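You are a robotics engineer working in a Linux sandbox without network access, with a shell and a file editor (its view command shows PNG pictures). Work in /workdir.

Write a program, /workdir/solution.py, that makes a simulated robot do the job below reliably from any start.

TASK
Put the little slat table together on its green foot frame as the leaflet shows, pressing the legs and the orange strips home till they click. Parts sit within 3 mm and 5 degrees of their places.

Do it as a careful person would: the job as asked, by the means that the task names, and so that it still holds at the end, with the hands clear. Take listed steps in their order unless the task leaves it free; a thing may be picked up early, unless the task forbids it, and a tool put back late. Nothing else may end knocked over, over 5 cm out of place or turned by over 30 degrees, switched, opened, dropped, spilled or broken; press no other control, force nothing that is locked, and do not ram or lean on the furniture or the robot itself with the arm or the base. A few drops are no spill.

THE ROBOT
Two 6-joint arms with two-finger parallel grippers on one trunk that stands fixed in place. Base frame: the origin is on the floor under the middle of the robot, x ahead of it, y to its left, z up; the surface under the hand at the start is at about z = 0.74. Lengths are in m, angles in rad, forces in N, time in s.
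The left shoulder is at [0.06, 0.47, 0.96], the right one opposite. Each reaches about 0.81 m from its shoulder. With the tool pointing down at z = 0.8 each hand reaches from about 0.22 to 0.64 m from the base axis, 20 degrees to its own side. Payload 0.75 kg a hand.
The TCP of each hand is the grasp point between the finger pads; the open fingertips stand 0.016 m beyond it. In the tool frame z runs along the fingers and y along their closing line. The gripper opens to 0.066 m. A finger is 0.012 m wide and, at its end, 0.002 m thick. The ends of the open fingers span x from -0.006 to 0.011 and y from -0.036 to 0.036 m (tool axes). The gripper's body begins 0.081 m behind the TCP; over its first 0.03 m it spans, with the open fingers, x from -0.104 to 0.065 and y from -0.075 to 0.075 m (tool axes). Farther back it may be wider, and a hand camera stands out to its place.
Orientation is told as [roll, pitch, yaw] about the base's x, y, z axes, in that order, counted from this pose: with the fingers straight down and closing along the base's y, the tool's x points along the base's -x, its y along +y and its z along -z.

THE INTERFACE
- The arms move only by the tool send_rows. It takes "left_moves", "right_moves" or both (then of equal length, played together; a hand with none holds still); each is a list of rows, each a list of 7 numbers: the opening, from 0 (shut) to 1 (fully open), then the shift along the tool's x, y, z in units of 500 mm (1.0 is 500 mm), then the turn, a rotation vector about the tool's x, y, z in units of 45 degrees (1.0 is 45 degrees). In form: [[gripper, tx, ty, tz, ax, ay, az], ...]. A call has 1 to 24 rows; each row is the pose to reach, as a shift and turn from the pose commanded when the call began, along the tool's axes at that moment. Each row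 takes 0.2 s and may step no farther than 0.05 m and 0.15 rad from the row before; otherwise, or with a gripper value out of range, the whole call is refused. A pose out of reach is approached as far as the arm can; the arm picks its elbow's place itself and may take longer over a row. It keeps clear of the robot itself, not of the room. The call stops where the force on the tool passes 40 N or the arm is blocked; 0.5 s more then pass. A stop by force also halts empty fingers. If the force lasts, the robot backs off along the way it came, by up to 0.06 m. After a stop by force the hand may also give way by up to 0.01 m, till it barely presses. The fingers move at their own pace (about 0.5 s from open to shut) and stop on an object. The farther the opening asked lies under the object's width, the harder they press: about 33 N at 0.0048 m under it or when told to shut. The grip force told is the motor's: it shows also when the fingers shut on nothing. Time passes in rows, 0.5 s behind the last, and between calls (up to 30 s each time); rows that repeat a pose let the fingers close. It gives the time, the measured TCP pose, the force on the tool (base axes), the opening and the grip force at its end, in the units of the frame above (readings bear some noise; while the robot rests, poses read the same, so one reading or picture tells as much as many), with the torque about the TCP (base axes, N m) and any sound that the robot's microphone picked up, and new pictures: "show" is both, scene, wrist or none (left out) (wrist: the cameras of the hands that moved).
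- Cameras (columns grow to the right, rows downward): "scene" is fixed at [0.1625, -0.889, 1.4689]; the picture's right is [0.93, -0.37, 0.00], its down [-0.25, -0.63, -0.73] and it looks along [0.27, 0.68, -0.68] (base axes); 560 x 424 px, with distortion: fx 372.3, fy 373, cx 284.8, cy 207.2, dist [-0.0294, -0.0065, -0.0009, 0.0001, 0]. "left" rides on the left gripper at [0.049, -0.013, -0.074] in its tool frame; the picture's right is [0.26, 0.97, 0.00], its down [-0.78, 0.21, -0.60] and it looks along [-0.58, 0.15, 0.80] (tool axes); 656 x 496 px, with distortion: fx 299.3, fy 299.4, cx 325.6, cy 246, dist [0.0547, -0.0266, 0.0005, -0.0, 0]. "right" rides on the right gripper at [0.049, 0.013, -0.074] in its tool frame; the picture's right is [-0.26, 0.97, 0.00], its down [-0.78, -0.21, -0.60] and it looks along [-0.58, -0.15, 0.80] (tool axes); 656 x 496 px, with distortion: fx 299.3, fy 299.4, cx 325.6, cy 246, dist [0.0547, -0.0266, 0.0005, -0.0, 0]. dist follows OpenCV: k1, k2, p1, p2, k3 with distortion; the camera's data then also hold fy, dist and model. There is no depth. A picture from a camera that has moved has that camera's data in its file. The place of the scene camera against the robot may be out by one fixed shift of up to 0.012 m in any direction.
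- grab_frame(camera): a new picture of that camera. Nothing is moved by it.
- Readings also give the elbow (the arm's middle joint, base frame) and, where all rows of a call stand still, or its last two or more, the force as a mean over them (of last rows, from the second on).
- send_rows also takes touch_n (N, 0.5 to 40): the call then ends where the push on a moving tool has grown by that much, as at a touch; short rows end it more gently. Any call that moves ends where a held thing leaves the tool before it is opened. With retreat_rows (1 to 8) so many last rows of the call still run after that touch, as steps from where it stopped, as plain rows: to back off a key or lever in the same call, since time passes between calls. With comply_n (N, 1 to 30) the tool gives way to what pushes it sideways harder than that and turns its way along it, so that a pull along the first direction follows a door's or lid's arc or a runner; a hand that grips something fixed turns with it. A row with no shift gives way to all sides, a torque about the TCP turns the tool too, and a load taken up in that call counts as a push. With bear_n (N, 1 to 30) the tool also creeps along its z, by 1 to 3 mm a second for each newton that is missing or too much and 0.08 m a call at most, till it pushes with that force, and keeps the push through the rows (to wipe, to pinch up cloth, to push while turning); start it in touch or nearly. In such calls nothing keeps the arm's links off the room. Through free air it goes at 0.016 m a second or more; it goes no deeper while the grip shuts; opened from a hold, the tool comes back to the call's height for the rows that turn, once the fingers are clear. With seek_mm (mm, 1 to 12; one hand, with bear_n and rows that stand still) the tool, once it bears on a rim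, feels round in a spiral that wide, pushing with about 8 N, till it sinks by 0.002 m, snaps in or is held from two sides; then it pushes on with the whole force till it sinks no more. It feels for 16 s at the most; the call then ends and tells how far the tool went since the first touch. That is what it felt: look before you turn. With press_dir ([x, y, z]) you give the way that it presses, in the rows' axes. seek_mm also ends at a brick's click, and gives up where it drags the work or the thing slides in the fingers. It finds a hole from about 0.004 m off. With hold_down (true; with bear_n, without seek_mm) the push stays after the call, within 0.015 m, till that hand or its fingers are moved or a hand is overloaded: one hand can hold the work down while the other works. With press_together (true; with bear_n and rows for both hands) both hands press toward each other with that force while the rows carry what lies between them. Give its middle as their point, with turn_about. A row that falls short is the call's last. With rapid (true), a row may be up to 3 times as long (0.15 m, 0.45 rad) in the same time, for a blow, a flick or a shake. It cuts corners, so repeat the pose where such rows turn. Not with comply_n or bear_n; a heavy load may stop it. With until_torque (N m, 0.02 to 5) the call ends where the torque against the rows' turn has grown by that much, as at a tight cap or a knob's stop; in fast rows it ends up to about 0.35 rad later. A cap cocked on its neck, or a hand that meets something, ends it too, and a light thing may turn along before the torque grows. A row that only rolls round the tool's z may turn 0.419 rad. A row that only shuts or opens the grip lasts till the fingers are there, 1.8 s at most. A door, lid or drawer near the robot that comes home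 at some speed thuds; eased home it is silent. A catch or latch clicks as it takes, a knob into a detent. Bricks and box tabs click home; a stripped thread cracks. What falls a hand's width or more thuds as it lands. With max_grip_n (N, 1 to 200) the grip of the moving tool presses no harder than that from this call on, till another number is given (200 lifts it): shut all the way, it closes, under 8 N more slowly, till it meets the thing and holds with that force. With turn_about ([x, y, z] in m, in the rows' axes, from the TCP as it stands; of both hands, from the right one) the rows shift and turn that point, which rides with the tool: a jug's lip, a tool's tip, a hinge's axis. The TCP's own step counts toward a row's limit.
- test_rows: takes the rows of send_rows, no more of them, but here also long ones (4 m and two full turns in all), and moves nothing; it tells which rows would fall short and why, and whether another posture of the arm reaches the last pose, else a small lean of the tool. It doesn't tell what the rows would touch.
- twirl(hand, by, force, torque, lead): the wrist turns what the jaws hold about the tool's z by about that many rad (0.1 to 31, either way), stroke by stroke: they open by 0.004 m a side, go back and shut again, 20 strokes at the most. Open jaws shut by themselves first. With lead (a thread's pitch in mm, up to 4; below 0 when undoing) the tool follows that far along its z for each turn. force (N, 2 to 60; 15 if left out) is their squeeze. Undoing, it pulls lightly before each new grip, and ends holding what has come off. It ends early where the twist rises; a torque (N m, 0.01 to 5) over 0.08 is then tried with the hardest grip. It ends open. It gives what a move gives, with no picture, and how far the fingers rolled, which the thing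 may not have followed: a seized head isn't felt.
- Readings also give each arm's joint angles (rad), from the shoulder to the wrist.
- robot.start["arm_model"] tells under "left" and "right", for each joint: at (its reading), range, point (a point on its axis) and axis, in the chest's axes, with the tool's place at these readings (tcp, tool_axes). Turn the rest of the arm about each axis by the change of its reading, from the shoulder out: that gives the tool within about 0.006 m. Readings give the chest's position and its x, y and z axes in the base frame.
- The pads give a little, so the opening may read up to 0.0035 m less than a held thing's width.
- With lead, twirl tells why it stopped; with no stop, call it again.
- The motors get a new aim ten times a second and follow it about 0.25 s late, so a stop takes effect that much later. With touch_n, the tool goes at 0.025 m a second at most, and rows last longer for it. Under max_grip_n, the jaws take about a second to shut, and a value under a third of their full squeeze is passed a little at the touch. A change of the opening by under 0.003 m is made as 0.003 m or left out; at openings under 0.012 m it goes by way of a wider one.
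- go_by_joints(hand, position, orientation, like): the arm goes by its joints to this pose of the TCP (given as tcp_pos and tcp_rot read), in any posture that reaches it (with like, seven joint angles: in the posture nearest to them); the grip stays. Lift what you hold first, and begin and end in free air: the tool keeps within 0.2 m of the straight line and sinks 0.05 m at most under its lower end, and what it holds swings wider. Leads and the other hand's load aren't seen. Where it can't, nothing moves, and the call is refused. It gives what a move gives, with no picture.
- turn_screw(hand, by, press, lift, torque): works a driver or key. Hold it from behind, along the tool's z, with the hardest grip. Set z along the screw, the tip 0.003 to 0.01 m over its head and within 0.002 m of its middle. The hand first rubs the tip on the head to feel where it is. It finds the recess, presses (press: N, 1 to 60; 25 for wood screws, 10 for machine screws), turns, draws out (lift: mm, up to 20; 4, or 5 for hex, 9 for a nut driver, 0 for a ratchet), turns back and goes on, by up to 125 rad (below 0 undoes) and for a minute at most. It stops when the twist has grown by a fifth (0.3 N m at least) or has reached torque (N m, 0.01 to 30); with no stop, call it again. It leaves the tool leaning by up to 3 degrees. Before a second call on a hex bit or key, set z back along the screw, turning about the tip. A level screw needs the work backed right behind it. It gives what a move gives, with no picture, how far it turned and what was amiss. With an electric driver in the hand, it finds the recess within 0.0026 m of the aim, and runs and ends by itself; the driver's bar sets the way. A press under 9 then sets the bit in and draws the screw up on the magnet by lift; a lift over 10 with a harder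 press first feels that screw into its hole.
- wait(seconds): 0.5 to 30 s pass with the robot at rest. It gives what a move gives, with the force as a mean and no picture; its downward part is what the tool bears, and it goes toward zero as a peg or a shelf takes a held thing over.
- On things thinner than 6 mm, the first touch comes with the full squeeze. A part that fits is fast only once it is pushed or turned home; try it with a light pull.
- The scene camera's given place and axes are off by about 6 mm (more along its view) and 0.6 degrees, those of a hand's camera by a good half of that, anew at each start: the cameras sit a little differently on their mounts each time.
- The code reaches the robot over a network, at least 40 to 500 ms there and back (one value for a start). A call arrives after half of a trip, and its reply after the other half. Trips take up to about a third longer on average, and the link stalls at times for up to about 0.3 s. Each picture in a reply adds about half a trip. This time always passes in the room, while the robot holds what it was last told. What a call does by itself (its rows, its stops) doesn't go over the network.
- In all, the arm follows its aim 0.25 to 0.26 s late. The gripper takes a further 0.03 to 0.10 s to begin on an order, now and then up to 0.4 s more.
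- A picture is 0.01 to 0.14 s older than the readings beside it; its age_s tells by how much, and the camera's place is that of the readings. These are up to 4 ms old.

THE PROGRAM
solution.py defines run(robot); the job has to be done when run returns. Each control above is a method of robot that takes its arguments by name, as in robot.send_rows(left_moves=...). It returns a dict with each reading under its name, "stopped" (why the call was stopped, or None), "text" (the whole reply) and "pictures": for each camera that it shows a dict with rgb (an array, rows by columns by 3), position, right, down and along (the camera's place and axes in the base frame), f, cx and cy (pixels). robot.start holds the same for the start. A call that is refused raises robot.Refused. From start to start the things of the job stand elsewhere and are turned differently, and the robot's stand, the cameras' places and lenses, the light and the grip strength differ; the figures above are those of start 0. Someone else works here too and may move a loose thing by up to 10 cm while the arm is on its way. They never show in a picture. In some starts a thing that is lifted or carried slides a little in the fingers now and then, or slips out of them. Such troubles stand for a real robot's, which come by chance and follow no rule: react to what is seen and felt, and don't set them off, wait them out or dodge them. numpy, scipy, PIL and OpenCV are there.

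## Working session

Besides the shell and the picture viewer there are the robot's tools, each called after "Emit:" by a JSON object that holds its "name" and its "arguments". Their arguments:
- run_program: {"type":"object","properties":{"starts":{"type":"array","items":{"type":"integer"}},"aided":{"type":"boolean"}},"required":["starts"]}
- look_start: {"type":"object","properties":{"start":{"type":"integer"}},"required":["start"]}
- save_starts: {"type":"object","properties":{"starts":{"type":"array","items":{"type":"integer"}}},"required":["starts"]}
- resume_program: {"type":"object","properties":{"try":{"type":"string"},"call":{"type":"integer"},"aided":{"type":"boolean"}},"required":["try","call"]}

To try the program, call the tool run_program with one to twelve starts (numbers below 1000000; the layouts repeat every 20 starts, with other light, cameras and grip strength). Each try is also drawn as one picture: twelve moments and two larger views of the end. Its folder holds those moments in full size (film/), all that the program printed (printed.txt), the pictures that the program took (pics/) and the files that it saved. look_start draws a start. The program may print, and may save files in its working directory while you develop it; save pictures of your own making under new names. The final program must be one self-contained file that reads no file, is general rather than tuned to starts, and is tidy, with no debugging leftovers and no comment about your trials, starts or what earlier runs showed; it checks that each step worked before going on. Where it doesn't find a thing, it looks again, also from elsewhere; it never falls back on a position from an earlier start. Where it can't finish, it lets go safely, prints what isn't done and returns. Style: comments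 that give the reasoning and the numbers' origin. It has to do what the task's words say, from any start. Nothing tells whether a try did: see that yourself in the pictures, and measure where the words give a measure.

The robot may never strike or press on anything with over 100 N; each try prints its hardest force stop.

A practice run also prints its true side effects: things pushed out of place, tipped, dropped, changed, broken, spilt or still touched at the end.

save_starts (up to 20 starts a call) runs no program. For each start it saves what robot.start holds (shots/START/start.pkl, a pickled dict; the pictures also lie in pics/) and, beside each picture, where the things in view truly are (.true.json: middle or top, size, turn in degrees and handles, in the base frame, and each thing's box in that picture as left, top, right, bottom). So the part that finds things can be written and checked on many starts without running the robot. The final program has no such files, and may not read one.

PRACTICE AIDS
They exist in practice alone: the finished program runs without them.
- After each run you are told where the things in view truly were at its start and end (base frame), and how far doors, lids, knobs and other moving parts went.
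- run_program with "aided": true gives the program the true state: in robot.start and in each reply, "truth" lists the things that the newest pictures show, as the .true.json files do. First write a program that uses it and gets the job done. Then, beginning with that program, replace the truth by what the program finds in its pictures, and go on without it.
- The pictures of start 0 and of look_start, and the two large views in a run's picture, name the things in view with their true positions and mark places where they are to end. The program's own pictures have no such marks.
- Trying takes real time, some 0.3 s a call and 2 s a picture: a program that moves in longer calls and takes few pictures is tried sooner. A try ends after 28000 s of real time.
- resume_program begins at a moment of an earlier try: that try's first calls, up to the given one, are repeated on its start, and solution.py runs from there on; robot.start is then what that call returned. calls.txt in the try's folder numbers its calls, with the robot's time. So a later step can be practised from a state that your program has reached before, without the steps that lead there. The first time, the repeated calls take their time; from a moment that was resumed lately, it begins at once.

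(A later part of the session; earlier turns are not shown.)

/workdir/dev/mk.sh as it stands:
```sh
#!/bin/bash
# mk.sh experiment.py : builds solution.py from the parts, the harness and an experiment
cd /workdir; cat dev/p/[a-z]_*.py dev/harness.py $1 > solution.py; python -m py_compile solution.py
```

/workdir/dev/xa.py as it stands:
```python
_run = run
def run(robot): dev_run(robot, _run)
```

Emit:
{"name": "run_program", "arguments": {"starts": [402,403,405,406,411,412,414,415,416,408,409,418]}}

```text
start 402: the program ran to its end; ended at 753 s after 508 calls; force stops 0; side effects: none; picture: runs/023_start402/film.png
truly, at the start (base frame, m): foot frame middle [0.472, -0.014, 0.757], turned 94.0 degrees; pegged rail middle [0.393, -0.429, 0.754], turned -98.0 degrees; pegged rail middle [0.363, -0.327, 0.754], turned -93.0 degrees; dark slat middle [0.37, 0.381, 0.756], turned 6.0 degrees; pale slat middle [0.365, 0.431, 0.756], turned 6.0 degrees; pale slat middle [0.375, 0.331, 0.756], turned 6.0 degrees; pale slat middle [0.38, 0.281, 0.756], turned 6.0 degrees; pale slat middle [0.39, 0.182, 0.756], turned 6.0 degrees; dark slat middle [0.385, 0.232, 0.756], turned 6.0 degrees; table leg middle [0.566, -0.174, 0.797], turned -94.0 degrees; table leg middle [0.563, -0.224, 0.797], turned -94.0 degrees; table leg middle [0.559, -0.274, 0.797], turned -94.0 degrees; table leg middle [0.555, -0.323, 0.797], turned -94.0 degrees; keeper strip middle [0.291, -0.143, 0.746], turned 160.0 degrees; keeper strip middle [0.338, -0.376, 0.746], turned -89.0 degrees; slat rest middle [0.377, 0.306, 0.746], turned -84.0 degrees
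truly, at the end (base frame, m): foot frame middle [0.447, -0.014, 0.757], turned 130.0 degrees; pegged rail middle [0.507, -0.088, 0.856], turned -50.0 degrees; pegged rail middle [0.386, 0.059, 0.856], turned -51.0 degrees; dark slat middle [0.512, 0.039, 0.861], turned -50.0 degrees; pale slat middle [0.433, -0.025, 0.861], turned -50.0 degrees; pale slat middle [0.487, 0.018, 0.861], turned -50.0 degrees; pale slat middle [0.406, -0.047, 0.861], turned -50.0 degrees; pale slat middle [0.46, -0.004, 0.861], turned -51.0 degrees; dark slat middle [0.38, -0.069, 0.861], turned -50.0 degrees; table leg middle [0.455, -0.13, 0.803], turned -97.0 degrees; keeper strip middle [0.386, 0.059, 0.871], turned 130.0 degrees; keeper strip middle [0.507, -0.088, 0.872], turned -50.0 degrees; slat rest middle [0.377, 0.306, 0.746], turned -84.0 degrees; leg holder middle [0.559, -0.249, 0.753], turned -94.0 degrees

start 403: the program ran to its end; ended at 583 s after 501 calls; force stops 0; side effects: none; picture: runs/023_start403/film.png
truly, at the start (base frame, m): foot frame middle [0.454, 0.027, 0.757], turned 174.0 degrees; pegged rail middle [0.285, -0.188, 0.754], turned -81.0 degrees; pegged rail middle [0.333, -0.308, 0.754], turned -91.0 degrees; dark slat middle [0.396, 0.396, 0.756], turned -19.0 degrees; pale slat middle [0.412, 0.443, 0.756], turned -19.0 degrees; pale slat middle [0.38, 0.349, 0.756], turned -19.0 degrees; pale slat middle [0.364, 0.301, 0.756], turned -19.0 degrees; pale slat middle [0.332, 0.206, 0.756], turned -19.0 degrees; dark slat middle [0.348, 0.254, 0.756], turned -19.0 degrees; table leg middle [0.512, -0.155, 0.797], turned -97.0 degrees; table leg middle [0.505, -0.204, 0.797], turned -97.0 degrees; table leg middle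 [0.499, -0.254, 0.797], turned -97.0 degrees; table leg middle [0.493, -0.304, 0.797], turned -97.0 degrees; keeper strip middle [0.301, -0.265, 0.746], turned -91.0 degrees; keeper strip middle [0.318, -0.391, 0.746], turned -115.0 degrees; leg holder middle [0.502, -0.229, 0.753], turned -97.0 degrees
truly, at the end (base frame, m): foot frame middle [0.363, -0.005, 0.757], turned 149.0 degrees; pegged rail middle [0.281, 0.043, 0.856], turned -31.0 degrees; pegged rail middle [0.445, -0.054, 0.856], turned -31.0 degrees; dark slat middle [0.32, -0.079, 0.861], turned -31.0 degrees; pale slat middle [0.337, -0.051, 0.861], turned -31.0 degrees; pale slat middle [0.354, -0.02, 0.861], turned -31.0 degrees; pale slat middle [0.372, 0.008, 0.861], turned -31.0 degrees; pale slat middle [0.39, 0.038, 0.861], turned -31.0 degrees; dark slat middle [0.407, 0.067, 0.861], turned -31.0 degrees; table leg middle [0.316, 0.102, 0.803], turned -75.0 degrees; table leg middle [0.479, 0.005, 0.803], turned -105.0 degrees; keeper strip middle [0.281, 0.043, 0.872], turned -31.0 degrees; keeper strip middle [0.445, -0.054, 0.871], turned -31.0 degrees; slat rest middle [0.372, 0.325, 0.746], turned -109.0 degrees; leg holder middle [0.501, -0.232, 0.753], turned -97.0 degrees
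Moving the foot frame: the foot frame is not where it was.

start 405: the program ran to its end; ended at 669 s after 492 calls; force stops 0; side effects: none; picture: runs/023_start405/film.png
truly, at the start (base frame, m): foot frame middle [0.325, -0.043, 0.757], turned 1.0 degrees; pegged rail middle [0.278, -0.187, 0.754], turned -99.0 degrees; pegged rail middle [0.31, -0.354, 0.754], turned -88.0 degrees; dark slat middle [0.406, 0.377, 0.756], turned 1.0 degrees; pale slat middle [0.406, 0.427, 0.756], turned 1.0 degrees; pale slat middle [0.407, 0.327, 0.756], turned 1.0 degrees; pale slat middle [0.408, 0.277, 0.756], turned 1.0 degrees; pale slat middle [0.409, 0.177, 0.756], turned 1.0 degrees; dark slat middle [0.408, 0.227, 0.756], turned 1.0 degrees; table leg middle [0.496, -0.215, 0.797], turned -88.0 degrees; table leg middle [0.497, -0.265, 0.797], turned -88.0 degrees; table leg middle [0.499, -0.315, 0.797], turned -88.0 degrees; table leg middle [0.5, -0.365, 0.797], turned -88.0 degrees; keeper strip middle [0.305, -0.275, 0.746], turned -96.0 degrees; keeper strip middle [0.367, -0.495, 0.746], turned -75.0 degrees; slat rest middle [0.407, 0.302, 0.746], turned -89.0 degrees
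truly, at the end (base frame, m): foot frame middle [0.342, -0.005, 0.757], turned -30.0 degrees; pegged rail middle [0.26, 0.042, 0.856], turned -30.0 degrees; pegged rail middle [0.425, -0.052, 0.856], turned -30.0 degrees; dark slat middle [0.301, -0.079, 0.861], turned -30.0 degrees; pale slat middle [0.317, -0.05, 0.861], turned -29.0 degrees; pale slat middle [0.351, 0.009, 0.861], turned -29.0 degrees; pale slat middle [0.333, -0.02, 0.861], turned -30.0 degrees; pale slat middle [0.368, 0.039, 0.861], turned 150.0 degrees; dark slat middle [0.385, 0.069, 0.861], turned -30.0 degrees; table leg middle [0.458, 0.008, 0.803], turned -44.0 degrees; table leg middle [0.226, -0.017, 0.803], turned -30.0 degrees; table leg middle [0.391, -0.111, 0.803], turned -89.0 degrees; table leg middle [0.293, 0.101, 0.803], turned -59.0 degrees; keeper strip middle [0.26, 0.042, 0.871], turned 150.0 degrees; keeper strip middle [0.425, -0.052, 0.871], turned -30.0 degrees; slat rest middle [0.407, 0.302, 0.746], turned -89.0 degrees

start 406: the program ran to its end; ended at 688 s after 514 calls; force stops 0; side effects: none; picture: runs/023_start406/film.png
truly, at the start (base frame, m): foot frame middle [0.417, -0.085, 0.757], turned -1.0 degrees; pegged rail middle [0.278, -0.288, 0.754], turned -102.0 degrees; pegged rail middle [0.288, -0.481, 0.754], turned -88.0 degrees; dark slat middle [0.417, 0.329, 0.756], turned -7.0 degrees; pale slat middle [0.423, 0.378, 0.756], turned -7.0 degrees; pale slat middle [0.411, 0.279, 0.756], turned -7.0 degrees; pale slat middle [0.405, 0.229, 0.756], turned -7.0 degrees; pale slat middle [0.393, 0.13, 0.756], turned -7.0 degrees; dark slat middle [0.399, 0.18, 0.756], turned -7.0 degrees; table leg middle [0.505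, -0.248, 0.797], turned -76.0 degrees; table leg middle [0.517, -0.296, 0.797], turned -76.0 degrees; table leg middle [0.529, -0.345, 0.797], turned -76.0 degrees; table leg middle [0.542, -0.393, 0.797], turned -76.0 degrees; keeper strip middle [0.338, -0.378, 0.746], turned -71.0 degrees; keeper strip middle [0.411, -0.552, 0.746], turned -90.0 degrees; slat rest middle [0.408, 0.254, 0.746], turned -97.0 degrees
truly, at the end (base frame, m): foot frame middle [0.345, -0.078, 0.757], turned 109.0 degrees; pegged rail middle [0.315, 0.011, 0.856], turned 109.0 degrees; pegged rail middle [0.377, -0.168, 0.856], turned -71.0 degrees; dark slat middle [0.265, -0.107, 0.861], turned -71.0 degrees; pale slat middle [0.394, -0.063, 0.861], turned -71.0 degrees; pale slat middle [0.329, -0.084, 0.861], turned -71.0 degrees; pale slat middle [0.362, -0.073, 0.861], turned -71.0 degrees; pale slat middle [0.297, -0.096, 0.861], turned -71.0 degrees; dark slat middle [0.426, -0.051, 0.861], turned -71.0 degrees; table leg middle [0.312, -0.19, 0.803], turned -55.0 degrees; table leg middle [0.44, -0.146, 0.803], turned -69.0 degrees; table leg middle [0.25, -0.01, 0.803], turned 4.0 degrees; keeper strip middle [0.377, -0.168, 0.871], turned -71.0 degrees; keeper strip middle [0.315, 0.011, 0.871], turned -71.0 degrees; slat rest middle [0.408, 0.254, 0.746], turned -97.0 degrees; leg holder middle [0.52, -0.322, 0.753], turned -75.0 degrees

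start 411: the program ran to its end; ended at 768 s after 573 calls; force stops 0; side effects: none; picture: runs/023_start411/film.png
truly, at the start (base frame, m): foot frame middle [0.501, 0.023, 0.757], turned 97.0 degrees; pegged rail middle [0.414, -0.173, 0.754], turned 89.0 degrees; pegged rail middle [0.424, -0.29, 0.754], turned -108.0 degrees; dark slat middle [0.569, 0.429, 0.756], turned -3.0 degrees; pale slat middle [0.571, 0.479, 0.756], turned -3.0 degrees; pale slat middle [0.566, 0.379, 0.756], turned -3.0 degrees; pale slat middle [0.563, 0.329, 0.756], turned -3.0 degrees; pale slat middle [0.558, 0.229, 0.756], turned -3.0 degrees; dark slat middle [0.56, 0.279, 0.756], turned -3.0 degrees; table leg middle [0.611, -0.184, 0.797], turned -86.0 degrees; table leg middle [0.614, -0.234, 0.797], turned -86.0 degrees; table leg middle [0.617, -0.284, 0.797], turned -86.0 degrees; table leg middle [0.62, -0.333, 0.797], turned -86.0 degrees; keeper strip middle [0.451, -0.123, 0.746], turned -89.0 degrees; keeper strip middle [0.445, -0.393, 0.746], turned 83.0 degrees; slat rest middle [0.564, 0.354, 0.746], turned -93.0 degrees
truly, at the end (base frame, m): foot frame middle [0.474, -0.004, 0.757], turned 150.0 degrees; pegged rail middle [0.556, -0.052, 0.856], turned 150.0 degrees; pegged rail middle [0.392, 0.044, 0.856], turned -30.0 degrees; dark slat middle [0.517, 0.07, 0.861], turned -30.0 degrees; pale slat middle [0.448, -0.048, 0.861], turned -30.0 degrees; pale slat middle [0.483, 0.01, 0.861], turned -31.0 degrees; pale slat middle [0.465, -0.019, 0.861], turned -30.0 degrees; pale slat middle [0.5, 0.039, 0.861], turned -31.0 degrees; dark slat middle [0.431, -0.077, 0.861], turned -30.0 degrees; table leg middle [0.522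, -0.11, 0.803], turned -99.0 degrees; table leg middle [0.426, 0.103, 0.803], turned -75.0 degrees; table leg middle [0.59, 0.007, 0.803], turned -104.0 degrees; keeper strip middle [0.556, -0.052, 0.871], turned -30.0 degrees; keeper strip middle [0.392, 0.044, 0.871], turned 150.0 degrees; slat rest middle [0.565, 0.354, 0.746], turned -93.0 degrees

start 412: the program ran to its end; ended at 1053 s after 626 calls; force stops 0; side effects: none; picture: runs/023_start412/film.png
truly, at the start (base frame, m): foot frame middle [0.492, 0.028, 0.757], turned -63.0 degrees; pegged rail middle [0.358, -0.154, 0.754], turned -90.0 degrees; pegged rail middle [0.371, -0.259, 0.754], turned -87.0 degrees; dark slat middle [0.401, 0.417, 0.756], turned -7.0 degrees; pale slat middle [0.407, 0.467, 0.756], turned -7.0 degrees; pale slat middle [0.394, 0.367, 0.756], turned -7.0 degrees; pale slat middle [0.388, 0.318, 0.756], turned -7.0 degrees; pale slat middle [0.376, 0.219, 0.756], turned -7.0 degrees; dark slat middle [0.382, 0.268, 0.756], turned -7.0 degrees; table leg middle [0.559, -0.2, 0.797], turned -97.0 degrees; table leg middle [0.553, -0.25, 0.797], turned -97.0 degrees; table leg middle [0.547, -0.299, 0.797], turned -97.0 degrees; table leg middle [0.541, -0.349, 0.797], turned -97.0 degrees; keeper strip middle [0.335, -0.199, 0.746], turned -88.0 degrees; keeper strip middle [0.428, -0.406, 0.746], turned -20.0 degrees; leg holder middle [0.55, -0.274, 0.753], turned -97.0 degrees
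truly, at the end (base frame, m): foot frame middle [0.401, 0.016, 0.757], turned -30.0 degrees; pegged rail middle [0.484, -0.033, 0.856], turned -30.0 degrees; pegged rail middle [0.32, 0.063, 0.856], turned -30.0 degrees; dark slat middle [0.358, -0.059, 0.861], turned -30.0 degrees; pale slat middle [0.376, -0.03, 0.861], turned -30.0 degrees; pale slat middle [0.411, 0.029, 0.861], turned -30.0 degrees; pale slat middle [0.393, 0.001, 0.861], turned -30.0 degrees; pale slat middle [0.428, 0.059, 0.861], turned -31.0 degrees; dark slat middle [0.445, 0.088, 0.861], turned -30.0 degrees; keeper strip middle [0.484, -0.033, 0.871], turned -30.0 degrees; keeper strip middle [0.331, 0.055, 0.871], turned 150.0 degrees; slat rest middle [0.391, 0.343, 0.746], turned -97.0 degrees; leg holder middle [0.551, -0.275, 0.753], turned -96.0 degrees
Fitting a strip: the strip is not where it was.
Fitting a strip: the right arm stopped: stopped in row 5 (right hand): the held thing left the tool; the commanded pose is now the measured one.
Fitting a strip: the right hand has met something.
Fitting a strip: the strip is not where it was.
Fitting a strip: it is not right down on its seat.
Fitting a strip: the fingers did not close on the strip.
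Fitting a strip: the strip is not where it was.
Giving up: the strip could not be fitted. Not fitted: 1 x strip.

start 414: the program ran to its end; ended at 728 s after 572 calls; force stops 0; side effects: none; picture: runs/023_start414/film.png
truly, at the start (base frame, m): foot frame middle [0.472, 0.079, 0.757], turned -11.0 degrees; pegged rail middle [0.304, -0.129, 0.754], turned -70.0 degrees; pegged rail middle [0.575, -0.349, 0.754], turned -83.0 degrees; dark slat middle [0.391, 0.465, 0.756], turned 3.0 degrees; pale slat middle [0.388, 0.514, 0.756], turned 3.0 degrees; pale slat middle [0.393, 0.415, 0.756], turned 3.0 degrees; pale slat middle [0.396, 0.365, 0.756], turned 3.0 degrees; pale slat middle [0.401, 0.265, 0.756], turned 3.0 degrees; dark slat middle [0.398, 0.315, 0.756], turned 3.0 degrees; table leg middle [0.508, -0.104, 0.797], turned -106.0 degrees; table leg middle [0.494, -0.152, 0.797], turned -106.0 degrees; table leg middle [0.481, -0.201, 0.797], turned -106.0 degrees; table leg middle [0.467, -0.249, 0.797], turned -106.0 degrees; keeper strip middle [0.278, 0.113, 0.746], turned 18.0 degrees; keeper strip middle [0.334, -0.349, 0.746], turned 66.0 degrees; slat rest middle [0.395, 0.39, 0.746], turned -87.0 degrees
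truly, at the end (base frame, m): foot frame middle [0.334, 0.039, 0.757], turned -10.0 degrees; pegged rail middle [0.241, 0.055, 0.856], turned -9.0 degrees; pegged rail middle [0.427, 0.022, 0.856], turned -9.0 degrees; dark slat middle [0.347, 0.122, 0.861], turned -10.0 degrees; pale slat middle [0.326, -0.012, 0.861], turned -10.0 degrees; pale slat middle [0.343, 0.089, 0.861], turned -9.0 degrees; pale slat middle [0.337, 0.055, 0.861], turned -10.0 degrees; pale slat middle [0.331, 0.022, 0.861], turned -10.0 degrees; dark slat middle [0.32, -0.045, 0.861], turned -10.0 degrees; table leg middle [0.439, 0.09, 0.803], turned -56.0 degrees; table leg middle [0.252, 0.122, 0.803], turned -57.0 degrees; keeper strip middle [0.427, 0.022, 0.871], turned -9.0 degrees; keeper strip middle [0.241, 0.055, 0.871], turned 170.0 degrees; slat rest middle [0.395, 0.39, 0.746], turned -87.0 degrees; leg holder middle [0.486, -0.178, 0.753], turned -105.0 degrees
Moving the strip: the right arm stopped: stopped in row 5 (right hand): the held thing left the tool; the commanded pose is now the measured one.

start 415: the program ran to its end; ended at 481 s after 350 calls; force stops 1, the hardest at 41 N; side effects: none; picture: runs/023_start415/film.png
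truly, at the start (base frame, m): foot frame middle [0.456, -0.009, 0.757], turned -177.0 degrees; pegged rail middle [0.245, -0.082, 0.754], turned 37.0 degrees; pegged rail middle [0.557, -0.321, 0.754], turned -3.0 degrees; dark slat middle [0.341, 0.371, 0.756], turned 13.0 degrees; pale slat middle [0.33, 0.42, 0.756], turned 13.0 degrees; pale slat middle [0.352, 0.322, 0.756], turned 13.0 degrees; pale slat middle [0.363, 0.273, 0.756], turned 13.0 degrees; pale slat middle [0.385, 0.176, 0.756], turned 13.0 degrees; dark slat middle [0.374, 0.225, 0.756], turned 13.0 degrees; table leg middle [0.488, -0.181, 0.797], turned -88.0 degrees; table leg middle [0.489, -0.231, 0.797], turned -88.0 degrees; table leg middle [0.49, -0.281, 0.797], turned -88.0 degrees; table leg middle [0.492, -0.331, 0.797], turned -88.0 degrees; keeper strip middle [0.323, -0.221, 0.746], turned -83.0 degrees; keeper strip middle [0.281, -0.384, 0.746], turned -113.0 degrees; slat rest middle [0.357, 0.298, 0.746], turned -77.0 degrees
truly, at the end (base frame, m): foot frame middle [0.434, -0.004, 0.757], turned 128.0 degrees; pegged rail middle [0.375, 0.07, 0.856], turned -52.0 degrees; pegged rail middle [0.493, -0.078, 0.856], turned -52.0 degrees; dark slat middle [0.345, 0.371, 0.756], turned 13.0 degrees; pale slat middle [0.334, 0.42, 0.756], turned 12.0 degrees; pale slat middle [0.356, 0.322, 0.756], turned 12.0 degrees; pale slat middle [0.367, 0.274, 0.756], turned 12.0 degrees; pale slat middle [0.389, 0.175, 0.756], turned 12.0 degrees; dark slat middle [0.377, 0.228, 0.756], turned 9.0 degrees; table leg middle [0.428, 0.113, 0.803], turned -22.0 degrees; table leg middle [0.546, -0.036, 0.803], turned -39.0 degrees; table leg middle [0.439, -0.121, 0.803], turned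 -83.0 degrees; table leg middle [0.321, 0.029, 0.803], turned -65.0 degrees; keeper strip middle [0.323, -0.221, 0.746], turned -83.0 degrees; keeper strip middle [0.281, -0.384, 0.746], turned -113.0 degrees; slat rest middle [0.362, 0.297, 0.746], turned -78.0 degrees
Fitting a dark slat: the left hand has met something.
Fitting a dark slat: the left hand has met something.
Fitting a dark slat: the left hand has met something.
Fitting a dark slat: the left hand has met something.
Fitting a dark slat: the left hand has met something.
Fitting a dark slat: the left arm stopped: stopped in row 1 (left hand): the force on the tool passed its limit at 41 N (the readings are from after the stop); the commanded pose is now the measured one.
Giving up: the dark slat could not be fitted. Not fitted: 2 x dark slat, 4 x pale slat, 2 x strip.

start 416: the program ran to its end; ended at 486 s after 361 calls; force stops 0; side effects: none; picture: runs/023_start416/film.png
truly, at the start (base frame, m): foot frame middle [0.303, -0.068, 0.757], turned 180.0 degrees; pegged rail middle [0.374, -0.213, 0.754], turned -90.0 degrees; pegged rail middle [0.337, -0.318, 0.754], turned -97.0 degrees; dark slat middle [0.365, 0.321, 0.756], turned -11.0 degrees; pale slat middle [0.375, 0.37, 0.756], turned -11.0 degrees; pale slat middle [0.356, 0.272, 0.756], turned -11.0 degrees; pale slat middle [0.346, 0.223, 0.756], turned -11.0 degrees; pale slat middle [0.328, 0.125, 0.756], turned -11.0 degrees; dark slat middle [0.337, 0.174, 0.756], turned -11.0 degrees; table leg middle [0.529, -0.129, 0.797], turned -87.0 degrees; table leg middle [0.532, -0.179, 0.797], turned -87.0 degrees; table leg middle [0.535, -0.229, 0.797], turned -87.0 degrees; table leg middle [0.537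, -0.278, 0.797], turned -87.0 degrees; keeper strip middle [0.315, -0.265, 0.746], turned -91.0 degrees; keeper strip middle [0.401, -0.468, 0.746], turned -65.0 degrees; slat rest middle [0.351, 0.247, 0.746], turned -101.0 degrees
truly, at the end (base frame, m): foot frame middle [0.333, -0.069, 0.757], turned -70.0 degrees; pegged rail middle [0.301, 0.021, 0.856], turned -70.0 degrees; pegged rail middle [0.366, -0.158, 0.856], turned -70.0 degrees; dark slat middle [0.369, 0.32, 0.756], turned -12.0 degrees; pale slat middle [0.378, 0.369, 0.756], turned -11.0 degrees; pale slat middle [0.359, 0.271, 0.756], turned -11.0 degrees; pale slat middle [0.349, 0.222, 0.756], turned -11.0 degrees; pale slat middle [0.329, 0.124, 0.756], turned -11.0 degrees; dark slat middle [0.339, 0.173, 0.756], turned -11.0 degrees; table leg middle [0.301, -0.181, 0.803], turned -84.0 degrees; table leg middle [0.429, -0.135, 0.803], turned -101.0 degrees; table leg middle [0.237, -0.002, 0.803], turned -41.0 degrees; table leg middle [0.365, 0.044, 0.803], turned -56.0 degrees; keeper strip middle [0.315, -0.265, 0.746], turned -91.0 degrees; keeper strip middle [0.401, -0.468, 0.746], turned -65.0 degrees; slat rest middle [0.354, 0.246, 0.746], turned -101.0 degrees
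Fitting a dark slat: the left hand has met something.
Fitting a dark slat: the left hand has met something.
Fitting a dark slat: the left hand has met something.
Fitting a dark slat: the left hand has met something.
Fitting a dark slat: the left hand has met something.
Fitting a dark slat: the left hand has met something.
Giving up: the dark slat could not be fitted. Not fitted: 2 x dark slat, 4 x pale slat, 2 x strip.

start 408: the program ran to its end; ended at 693 s after 533 calls; force stops 0; side effects: none; picture: runs/023_start408/film.png
truly, at the start (base frame, m): foot frame middle [0.518, 0.019, 0.757], turned -105.0 degrees; pegged rail middle [0.329, -0.157, 0.754], turned -79.0 degrees; pegged rail middle [0.369, -0.278, 0.754], turned -95.0 degrees; dark slat middle [0.401, 0.401, 0.756], turned 11.0 degrees; pale slat middle [0.392, 0.45, 0.756], turned 11.0 degrees; pale slat middle [0.411, 0.351, 0.756], turned 11.0 degrees; pale slat middle [0.42, 0.302, 0.756], turned 11.0 degrees; pale slat middle [0.439, 0.204, 0.756], turned 11.0 degrees; dark slat middle [0.43, 0.253, 0.756], turned 11.0 degrees; table leg middle [0.563, -0.187, 0.797], turned -97.0 degrees; table leg middle [0.557, -0.237, 0.797], turned -97.0 degrees; table leg middle [0.55, -0.286, 0.797], turned -97.0 degrees; table leg middle [0.544, -0.336, 0.797], turned -97.0 degrees; keeper strip middle [0.39, -0.443, 0.746], turned 82.0 degrees; keeper strip middle [0.377, -0.366, 0.746], turned -92.0 degrees; leg holder middle [0.554, -0.261, 0.753], turned -97.0 degrees
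truly, at the end (base frame, m): foot frame middle [0.358, 0.028, 0.757], turned 160.0 degrees; pegged rail middle [0.447, -0.006, 0.856], turned -20.0 degrees; pegged rail middle [0.268, 0.059, 0.856], turned -20.0 degrees; dark slat middle [0.329, -0.053, 0.861], turned -20.0 degrees; pale slat middle [0.34, -0.021, 0.861], turned -20.0 degrees; pale slat middle [0.351, 0.011, 0.861], turned -20.0 degrees; pale slat middle [0.363, 0.042, 0.861], turned -20.0 degrees; pale slat middle [0.374, 0.075, 0.861], turned 160.0 degrees; dark slat middle [0.387, 0.107, 0.861], turned -20.0 degrees; table leg middle [0.47, 0.059, 0.803], turned -36.0 degrees; table leg middle [0.291, 0.124, 0.803], turned -78.0 degrees; keeper strip middle [0.447, -0.006, 0.871], turned 160.0 degrees; keeper strip middle [0.268, 0.059, 0.872], turned -20.0 degrees; slat rest middle [0.416, 0.327, 0.746], turned -79.0 degrees; leg holder middle [0.551, -0.262, 0.753], turned -97.0 degrees
Moving the foot frame: the right arm stopped: stopped in row 5 (right hand): the held thing left the tool; the commanded pose is now the measured one.
Moving the foot frame: the right arm stopped: stopped in row 4 (right hand): the held thing left the tool; the commanded pose is now the measured one.

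start 409: the program ran to its end; ended at 663 s after 541 calls; force stops 0; side effects: none; picture: runs/023_start409/film.png
truly, at the start (base frame, m): foot frame middle [0.376, 0.03, 0.757], turned -114.0 degrees; pegged rail middle [0.291, -0.159, 0.754], turned -85.0 degrees; pegged rail middle [0.293, -0.26, 0.754], turned -90.0 degrees; dark slat middle [0.324, 0.408, 0.756], turned -1.0 degrees; pale slat middle [0.325, 0.458, 0.756], turned -1.0 degrees; pale slat middle [0.323, 0.358, 0.756], turned -1.0 degrees; pale slat middle [0.322, 0.308, 0.756], turned -1.0 degrees; pale slat middle [0.321, 0.208, 0.756], turned -1.0 degrees; dark slat middle [0.322, 0.258, 0.756], turned -1.0 degrees; table leg middle [0.476, -0.16, 0.797], turned -91.0 degrees; table leg middle [0.475, -0.21, 0.797], turned -91.0 degrees; table leg middle [0.474, -0.26, 0.797], turned -91.0 degrees; table leg middle [0.474, -0.31, 0.797], turned -91.0 degrees; keeper strip middle [0.291, -0.217, 0.746], turned -94.0 degrees; keeper strip middle [0.377, -0.42, 0.746], turned -107.0 degrees; slat rest middle [0.323, 0.333, 0.746], turned -91.0 degrees
truly, at the end (base frame, m): foot frame middle [0.378, 0.013, 0.757], turned -30.0 degrees; pegged rail middle [0.461, -0.034, 0.856], turned 150.0 degrees; pegged rail middle [0.296, 0.06, 0.856], turned 150.0 degrees; dark slat middle [0.421, 0.087, 0.861], turned -30.0 degrees; pale slat middle [0.387, 0.027, 0.861], turned -30.0 degrees; pale slat middle [0.37, -0.001, 0.861], turned -30.0 degrees; pale slat middle [0.353, -0.032, 0.861], turned -30.0 degrees; pale slat middle [0.403, 0.057, 0.861], turned -30.0 degrees; dark slat middle [0.335, -0.059, 0.861], turned -30.0 degrees; table leg middle [0.495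, 0.024, 0.803], turned -36.0 degrees; table leg middle [0.33, 0.12, 0.803], turned -16.0 degrees; keeper strip middle [0.296, 0.06, 0.871], turned 150.0 degrees; keeper strip middle [0.461, -0.034, 0.871], turned -30.0 degrees; slat rest middle [0.323, 0.333, 0.746], turned -91.0 degrees; leg holder middle [0.476, -0.235, 0.753], turned -90.0 degrees
Fitting a rail: the rail is not where it was.

start 418: the program ran to its end; ended at 670 s after 512 calls; force stops 0; side effects: none; picture: runs/023_start418/film.png
truly, at the start (base frame, m): foot frame middle [0.382, -0.126, 0.757], turned -99.0 degrees; pegged rail middle [0.279, -0.36, 0.754], turned -88.0 degrees; pegged rail middle [0.304, -0.433, 0.754], turned -90.0 degrees; dark slat middle [0.409, 0.275, 0.756], turned -13.0 degrees; pale slat middle [0.42, 0.324, 0.756], turned -13.0 degrees; pale slat middle [0.397, 0.227, 0.756], turned -13.0 degrees; pale slat middle [0.386, 0.178, 0.756], turned -13.0 degrees; pale slat middle [0.363, 0.081, 0.756], turned -13.0 degrees; dark slat middle [0.374, 0.129, 0.756], turned -13.0 degrees; table leg middle [0.478, -0.306, 0.797], turned -85.0 degrees; table leg middle [0.482, -0.356, 0.797], turned -85.0 degrees; table leg middle [0.486, -0.406, 0.797], turned -85.0 degrees; table leg middle [0.49, -0.456, 0.797], turned -85.0 degrees; keeper strip middle [0.314, -0.56, 0.746], turned 80.0 degrees; keeper strip middle [0.261, -0.495, 0.746], turned -97.0 degrees; leg holder middle [0.484, -0.381, 0.753], turned -85.0 degrees
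truly, at the end (base frame, m): foot frame middle [0.34, -0.101, 0.757], turned -70.0 degrees; pegged rail middle [0.372, -0.191, 0.856], turned -70.0 degrees; pegged rail middle [0.308, -0.012, 0.856], turned -70.0 degrees; dark slat middle [0.26, -0.13, 0.861], turned -70.0 degrees; pale slat middle [0.324, -0.107, 0.861], turned -70.0 degrees; pale slat middle [0.357, -0.096, 0.861], turned -71.0 degrees; pale slat middle [0.389, -0.084, 0.861], turned -71.0 degrees; pale slat middle [0.292, -0.117, 0.861], turned -71.0 degrees; dark slat middle [0.421, -0.072, 0.861], turned -70.0 degrees; table leg middle [0.308, -0.213, 0.803], turned -55.0 degrees; table leg middle [0.244, -0.034, 0.803], turned -41.0 degrees; table leg middle [0.436, -0.168, 0.803], turned -101.0 degrees; keeper strip middle [0.372, -0.191, 0.871], turned 110.0 degrees; keeper strip middle [0.308, -0.012, 0.871], turned -70.0 degrees; leg holder middle [0.48, -0.382, 0.753], turned -85.0 degrees; slat rest middle [0.392, 0.202, 0.746], turned -103.0 degrees
Fitting a leg: the leg is not where it was.
```

```bash
cd /workdir/runs; ls 023_start415 023_start415/pics | head -30; wc -l 023_start415/calls.txt; sed -n '255,300p' 023_start415/calls.txt | cut -c1-200
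```

```text
023_start415:
calls.txt
film
film.png
pics
printed.txt
solution.py

023_start415/pics:
000_left.json
000_left.png
000_right.json
000_right.png
000_scene.json
000_scene.png
010_right.json
010_right.png
012_right.json
012_right.png
015_right.json
015_right.png
017_right.json
017_right.png
020_right.json
020_right.png
022_right.json
022_right.png
025_right.json
025_right.png
029_left.json
350 023_start415/calls.txt
255 359.9 s send_rows
256 360.0 s grab_frame
257 362.1 s send_rows
258 363.2 s send_rows
259 363.4 s grab_frame
260 364.4 s send_rows
261 365.3 s send_rows
262 366.2 s send_rows
263 367.1 s send_rows
264 368.1 s send_rows
265 369.0 s send_rows
266 369.9 s send_rows
267 370.9 s send_rows
268 371.8 s send_rows
269 372.7 s send_rows
270 373.6 s send_rows
271 373.8 s grab_frame
272 375.1 s send_rows
273 376.4 s send_rows
274 377.4 s send_rows
275 377.6 s grab_frame
276 382.3 s send_rows
277 386.6 s send_rows
278 386.8 s grab_frame
279 388.0 s send_rows
280 388.2 s grab_frame
281 389.4 s send_rows
282 389.5 s grab_frame
283 390.6 s send_rows
284 391.4 s send_rows
285 392.3 s send_rows
286 393.6 s send_rows
287 397.1 s send_rows
288 397.3 s grab_frame
289 402.3 s send_rows
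290 402.5 s grab_frame
291 403.5 s send_rows
292 403.6 s grab_frame
293 405.1 s send_rows
294 406.4 s send_rows
295 406.6 s grab_frame
296 407.6 s send_rows
297 408.5 s send_rows
298 409.5 s send_rows
299 410.8 s send_rows
300 414.3 s send_rows
```

View /workdir/runs/023_start415/film.png

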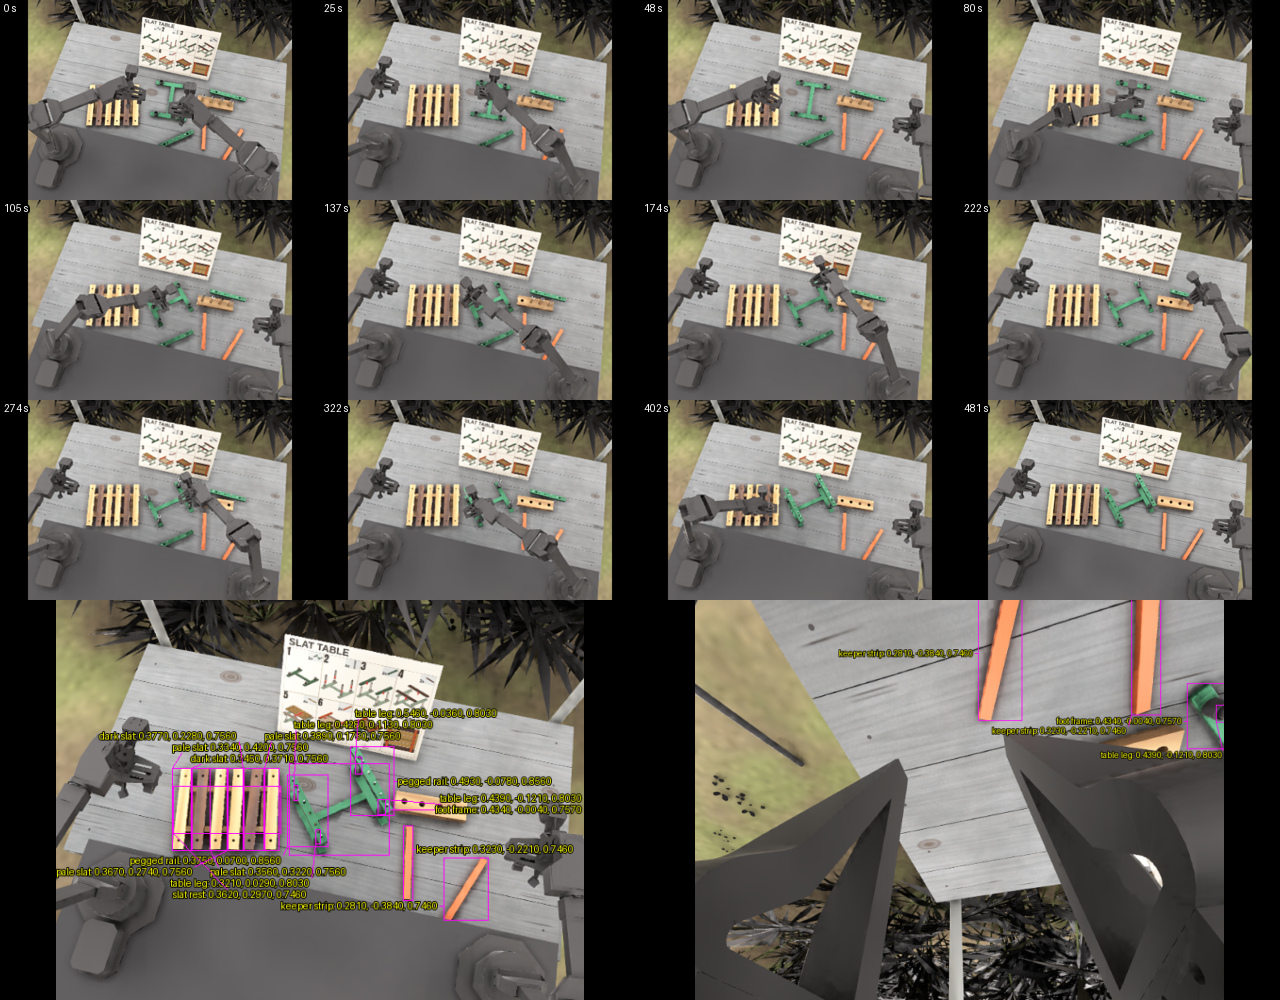

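```bash
cd /workdir; cp solution.py dev/final_v1.py; bash dev/mk.sh dev/xa.py; cd runs; sed -n '1,400p' 021_start315/log.txt | grep -v nudge | cut -c1-170 | head -40; grep -n -A12 "HOLD dark" 020_start316/log.txt | grep -v "nudge" | cut -c1-170 | head -30
```

```text
#53 HOLD leg 0.9 right [2.0 -87.3] 
#57 look leg 78 [81.8 66.7 93.1] [0.2 0.0 0.2 -0.4 0.2 -0.0] [001]
#59 look leg 78 [81.8 66.7 89.7] [0.2 -0.1 0.2 -0.5 0.2 0.0] [002]
#61 look leg 78 [81.8 66.7 93.1] [0.0 0.4 0.3 0.0 0.6 0.0] [003]
#63 gripped 14.7 [1.8 0.9 0.1 -0.3 4.5 5.2] 
#67 in hand leg 44 [66.7 45.5 87.9] [-0.1 -0.1 0.1 10.2 -9.1 0.1] [004]
#67 table 125 [94.7 94.1 0.0] [0.1 1.4 0.1 3.6 -0.6 -4.4] [005]
#70 in hand leg 43 [60.0 63.6 87.9] [-0.2 0.1 0.1 1.0 1.7 -0.1] [006]
#70 table 73 [95.5 87.9 0.0] [-0.0 -0.2 -0.1 0.1 -0.1 1.0] [007]
#70 hover [0.5 -0.1 -3.0 -5.7 5.1 4.3] 
#74 engaged [-0.1 0.6 7.9 -6.0 1.5 -2.8] [-1.3 -1.1 1.4] 
#75 in hand leg 43 [60.0 63.6 90.9] [-0.1 0.0 -0.0 -0.3 2.9 -0.0] [008]
#75 table 69 [87.2 85.3 0.0] [0.1 -0.8 0.0 0.2 -0.7 0.6] [009]
#75 holes [-0.8 -0.0 -7.9 -0.8 -0.0 -7.9] 
#76 laid [-0.5 1.2 -0.7 0.0 5.1 -0.3] 
#78 HOLD leg 0.4 right [0.5 -174.5] 
#80 look leg 78 [81.8 73.3 93.1] [0.4 0.4 0.4 -0.7 0.3 -0.0] [010]
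#82 look leg 78 [81.8 80.0 94.8] [0.0 -0.6 0.1 -0.7 -0.2 -0.0] [011]
#84 look leg 78 [81.8 66.7 93.1] [-0.4 0.8 0.2 0.1 0.9 0.0] [012]
#88 gripped 14.3 [0.6 -0.0 -0.5 -0.3 3.9 -1.0] 
#92 in hand leg 43 [60.0 61.5 93.5] [0.7 -0.0 0.2 0.0 -3.6 0.0] [013]
#92 table 111 [85.7 67.7 0.0] [-0.1 0.7 0.6 3.6 -0.4 -0.3] [014]
#94 in hand leg 43 [60.0 61.5 93.5] [0.0 -0.0 0.0 -0.1 -1.1 -0.0] [015]
#94 table 112 [84.9 63.3 0.0] [0.2 -0.1 -0.1 1.0 -0.0 1.0] [016]
#95 hover [-0.1 -0.5 -2.7 -4.3 1.0 -1.3] 
#99 engaged [-1.0 0.3 7.8 1.1 -1.1 -2.2] [-0.6 -0.5 1.7] 
#100 in hand leg 43 [60.0 61.5 90.3] [0.1 -0.0 0.0 -0.8 -3.2 -0.0] [017]
#100 table 103 [83.1 56.7 0.0] [-0.1 -0.1 -0.1 1.1 0.6 -0.1] [018]
#100 holes [1.1 -0.3 -7.7 1.1 -0.3 -7.7] 
#101 laid [-0.6 -0.3 -0.1 -2.1 2.1 0.5] 
#103 HOLD leg 0.4 right [0.5 -174.5] 
#105 look leg 78 [81.8 66.7 91.4] [0.0 -0.0 0.2 -1.2 -0.4 0.0] [019]
#107 look leg 78 [63.6 66.7 91.4] [0.1 -0.1 0.3 -0.3 0.3 -0.0] [020]
#109 look leg 78 [72.7 73.3 96.6] [0.0 0.0 0.3 -0.3 -1.0 0.0] [021]
#112 gripped 14.3 [-0.5 -0.1 -0.7 -0.6 0.1 0.9] 
#116 in hand leg 43 [60.0 61.5 93.5] [-0.6 -0.0 0.1 4.6 -0.5 -0.0] [022]
#116 table 129 [84.7 77.1 0.0] [-0.4 0.2 0.8 4.1 2.3 2.4] [023]
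#118 in hand leg 43 [60.0 61.5 90.3] [-0.0 0.0 0.0 0.3 -0.5 0.0] [024]
#118 table 127 [82.5 73.5 0.0] [0.4 -0.4 -0.4 1.3 -0.3 0.4] [025]
#126 hover [-0.4 -0.7 -2.4 -0.7 3.5 0.6] 
262:#319 HOLD dark slat 1.3 left [-64.6 0.0] 
263-#322 look dark slat 172 [61.6 92.1] [-0.1 0.4 0.2 -0.2 -1.6 0.2] [083]
264-#324 look dark slat 172 [61.6 89.5] [0.2 0.1 -0.0 -0.1 0.1 -0.9] [084]
265-#326 look dark slat 171 [60.9 91.9] [0.2 -0.0 0.0 0.1 -0.8 0.3] [085]
269-#330 gripped 28.8 [0.2 -0.4 -0.5 2.6 -0.9 -5.8] 
270-#333 in hand dark slat 158 [86.3 84.2] [0.5 -0.0 -0.5 -0.5 -6.3 0.4] [086]
271-#333 table 223 [79.5 72.9] [-0.1 0.1 0.8 -8.1 -0.5 -5.4] [087]
--
297:#355 HOLD dark slat 0.8 left [-63.2 87.3] 
298-#357 look dark slat 172 [60.9 94.7] [0.4 -0.0 0.3 -0.1 -0.5 -0.5] [094]
299-#359 look dark slat 172 [63.0 78.9] [-0.2 -0.1 0.1 -0.0 -1.1 -0.7] [095]
300-#361 look dark slat 171 [60.9 86.5] [-0.0 0.4 -0.1 -0.1 0.6 1.1] [096]
302-#363 gripped 28.8 [-0.1 0.6 -0.9 0.9 -2.8 -9.6] 
303-#366 in hand dark slat 157 [83.1 56.8] [-0.2 0.0 -1.2 -0.3 102.6 1.2] [097]
304-#366 table 394 [58.1 65.7 44.4] [-0.4 0.8 1.0 -2.3 1.7 -3.4] [098]
308-#371 in hand dark slat 157 [81.5 78.4] [0.0 -0.0 0.2 0.3 -49.0 -0.4] [099]
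309-#371 table 344 [65.0 65.5 83.3] [0.1 -0.4 -0.4 -0.5 0.2 4.1] [100]
```

Emit:
{"name": "run_program", "arguments": {"starts": [415,416,412], "aided": true}}

```text
start 415: the program ran to its end; ended at 51 s after 30 calls; force stops 0; side effects: none; picture: runs/024_start415/film.png
truly, at the start (base frame, m): foot frame middle [0.456, -0.009, 0.757], turned -177.0 degrees; pegged rail middle [0.245, -0.082, 0.754], turned 37.0 degrees; pegged rail middle [0.557, -0.321, 0.754], turned -3.0 degrees; dark slat middle [0.341, 0.371, 0.756], turned 13.0 degrees; pale slat middle [0.33, 0.42, 0.756], turned 13.0 degrees; pale slat middle [0.352, 0.322, 0.756], turned 13.0 degrees; pale slat middle [0.363, 0.273, 0.756], turned 13.0 degrees; pale slat middle [0.385, 0.176, 0.756], turned 13.0 degrees; dark slat middle [0.374, 0.225, 0.756], turned 13.0 degrees; table leg middle [0.488, -0.181, 0.797], turned -88.0 degrees; table leg middle [0.489, -0.231, 0.797], turned -88.0 degrees; table leg middle [0.49, -0.281, 0.797], turned -88.0 degrees; table leg middle [0.492, -0.331, 0.797], turned -88.0 degrees; keeper strip middle [0.323, -0.221, 0.746], turned -83.0 degrees; keeper strip middle [0.281, -0.384, 0.746], turned -113.0 degrees; slat rest middle [0.357, 0.298, 0.746], turned -77.0 degrees
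truly, at the end (base frame, m): foot frame middle [0.456, -0.009, 0.757], turned -177.0 degrees; pegged rail middle [0.245, -0.082, 0.754], turned 37.0 degrees; pegged rail middle [0.557, -0.321, 0.754], turned -3.0 degrees; dark slat middle [0.341, 0.371, 0.756], turned 13.0 degrees; pale slat middle [0.33, 0.42, 0.756], turned 13.0 degrees; pale slat middle [0.352, 0.322, 0.756], turned 13.0 degrees; pale slat middle [0.363, 0.273, 0.756], turned 13.0 degrees; pale slat middle [0.385, 0.176, 0.756], turned 13.0 degrees; dark slat middle [0.374, 0.225, 0.756], turned 13.0 degrees; table leg middle [0.488, -0.181, 0.797], turned -88.0 degrees; table leg middle [0.489, -0.231, 0.797], turned -88.0 degrees; table leg middle [0.49, -0.281, 0.797], turned -88.0 degrees; table leg middle [0.492, -0.331, 0.797], turned -88.0 degrees; keeper strip middle [0.323, -0.221, 0.746], turned -83.0 degrees; keeper strip middle [0.281, -0.384, 0.746], turned -113.0 degrees; slat rest middle [0.357, 0.298, 0.746], turned -77.0 degrees
Giving up: the left camera does not show its fingers clearly. Not fitted: 4 x leg, 2 x rail, 2 x dark slat, 4 x pale slat, 2 x strip.

start 416: the program ran to its end; ended at 517 s after 381 calls; force stops 0; side effects: none; picture: runs/024_start416/film.png
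truly, at the start (base frame, m): foot frame middle [0.303, -0.068, 0.757], turned 180.0 degrees; pegged rail middle [0.374, -0.213, 0.754], turned -90.0 degrees; pegged rail middle [0.337, -0.318, 0.754], turned -97.0 degrees; dark slat middle [0.365, 0.321, 0.756], turned -11.0 degrees; pale slat middle [0.375, 0.37, 0.756], turned -11.0 degrees; pale slat middle [0.356, 0.272, 0.756], turned -11.0 degrees; pale slat middle [0.346, 0.223, 0.756], turned -11.0 degrees; pale slat middle [0.328, 0.125, 0.756], turned -11.0 degrees; dark slat middle [0.337, 0.174, 0.756], turned -11.0 degrees; table leg middle [0.529, -0.129, 0.797], turned -87.0 degrees; table leg middle [0.532, -0.179, 0.797], turned -87.0 degrees; table leg middle [0.535, -0.229, 0.797], turned -87.0 degrees; table leg middle [0.537, -0.278, 0.797], turned -87.0 degrees; keeper strip middle [0.315, -0.265, 0.746], turned -91.0 degrees; keeper strip middle [0.401, -0.468, 0.746], turned -65.0 degrees; slat rest middle [0.351, 0.247, 0.746], turned -101.0 degrees
truly, at the end (base frame, m): foot frame middle [0.333, -0.066, 0.757], turned -70.0 degrees; pegged rail middle [0.301, 0.023, 0.856], turned -71.0 degrees; pegged rail middle [0.366, -0.155, 0.856], turned -70.0 degrees; dark slat middle [0.367, 0.32, 0.756], turned -11.0 degrees; pale slat middle [0.377, 0.369, 0.756], turned -11.0 degrees; pale slat middle [0.358, 0.271, 0.756], turned -11.0 degrees; pale slat middle [0.348, 0.222, 0.756], turned -11.0 degrees; pale slat middle [0.329, 0.124, 0.756], turned -11.0 degrees; dark slat middle [0.338, 0.173, 0.756], turned -11.0 degrees; table leg middle [0.302, -0.179, 0.803], turned -86.0 degrees; table leg middle [0.429, -0.133, 0.803], turned -101.0 degrees; table leg middle [0.237, 0.0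, 0.803], turned -42.0 degrees; table leg middle [0.365, 0.046, 0.803], turned -68.0 degrees; keeper strip middle [0.315, -0.265, 0.746], turned -91.0 degrees; keeper strip middle [0.401, -0.468, 0.746], turned -65.0 degrees; slat rest middle [0.353, 0.246, 0.746], turned -101.0 degrees
Moving the rail: the right arm stopped: stopped in row 4 (right hand): the held thing left the tool; the commanded pose is now the measured one.
Fitting a dark slat: the left hand has met something.
Fitting a dark slat: the left hand has met something.
Fitting a dark slat: the left hand has met something.
Fitting a dark slat: the left hand has met something.
Fitting a dark slat: the left hand has met something.
Fitting a dark slat: the left hand has met something.
Giving up: the dark slat could not be fitted. Not fitted: 2 x dark slat, 4 x pale slat, 2 x strip.

start 412: the program ran to its end; ended at 665 s after 377 calls; force stops 0; side effects: none; picture: runs/024_start412/film.png
truly, at the start (base frame, m): foot frame middle [0.492, 0.028, 0.757], turned -63.0 degrees; pegged rail middle [0.358, -0.154, 0.754], turned -90.0 degrees; pegged rail middle [0.371, -0.259, 0.754], turned -87.0 degrees; dark slat middle [0.401, 0.417, 0.756], turned -7.0 degrees; pale slat middle [0.407, 0.467, 0.756], turned -7.0 degrees; pale slat middle [0.394, 0.367, 0.756], turned -7.0 degrees; pale slat middle [0.388, 0.318, 0.756], turned -7.0 degrees; pale slat middle [0.376, 0.219, 0.756], turned -7.0 degrees; dark slat middle [0.382, 0.268, 0.756], turned -7.0 degrees; table leg middle [0.559, -0.2, 0.797], turned -97.0 degrees; table leg middle [0.553, -0.25, 0.797], turned -97.0 degrees; table leg middle [0.547, -0.299, 0.797], turned -97.0 degrees; table leg middle [0.541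, -0.349, 0.797], turned -97.0 degrees; keeper strip middle [0.335, -0.199, 0.746], turned -88.0 degrees; keeper strip middle [0.428, -0.406, 0.746], turned -20.0 degrees; leg holder middle [0.55, -0.274, 0.753], turned -97.0 degrees
truly, at the end (base frame, m): foot frame middle [0.399, 0.015, 0.757], turned -31.0 degrees; pegged rail middle [0.481, -0.033, 0.856], turned -31.0 degrees; pegged rail middle [0.318, 0.064, 0.856], turned -31.0 degrees; dark slat middle [0.356, -0.059, 0.861], turned -31.0 degrees; pale slat middle [0.373, -0.029, 0.861], turned -31.0 degrees; pale slat middle [0.395, 0.367, 0.756], turned -7.0 degrees; pale slat middle [0.373, 0.326, 0.767], turned 2.0 degrees; pale slat middle [0.376, 0.218, 0.756], turned -7.0 degrees; dark slat middle [0.443, 0.088, 0.861], turned -31.0 degrees; table leg middle [0.515, 0.025, 0.803], turned -35.0 degrees; keeper strip middle [0.335, -0.199, 0.746], turned -88.0 degrees; keeper strip middle [0.428, -0.406, 0.746], turned -20.0 degrees; slat rest middle [0.391, 0.343, 0.746], turned -97.0 degrees; leg holder middle [0.548, -0.275, 0.753], turned -96.0 degrees
Fitting a pale slat: the left arm stopped: stopped in row 4 (left hand): the held thing left the tool; the commanded pose is now the measured one.
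Fitting a pale slat: the left arm stopped: stopped in row 5 (left hand): the held thing left the tool; the commanded pose is now the measured one.
Giving up: the pale slat is nowhere to be seen. Not fitted: 3 x pale slat, 2 x strip.
```

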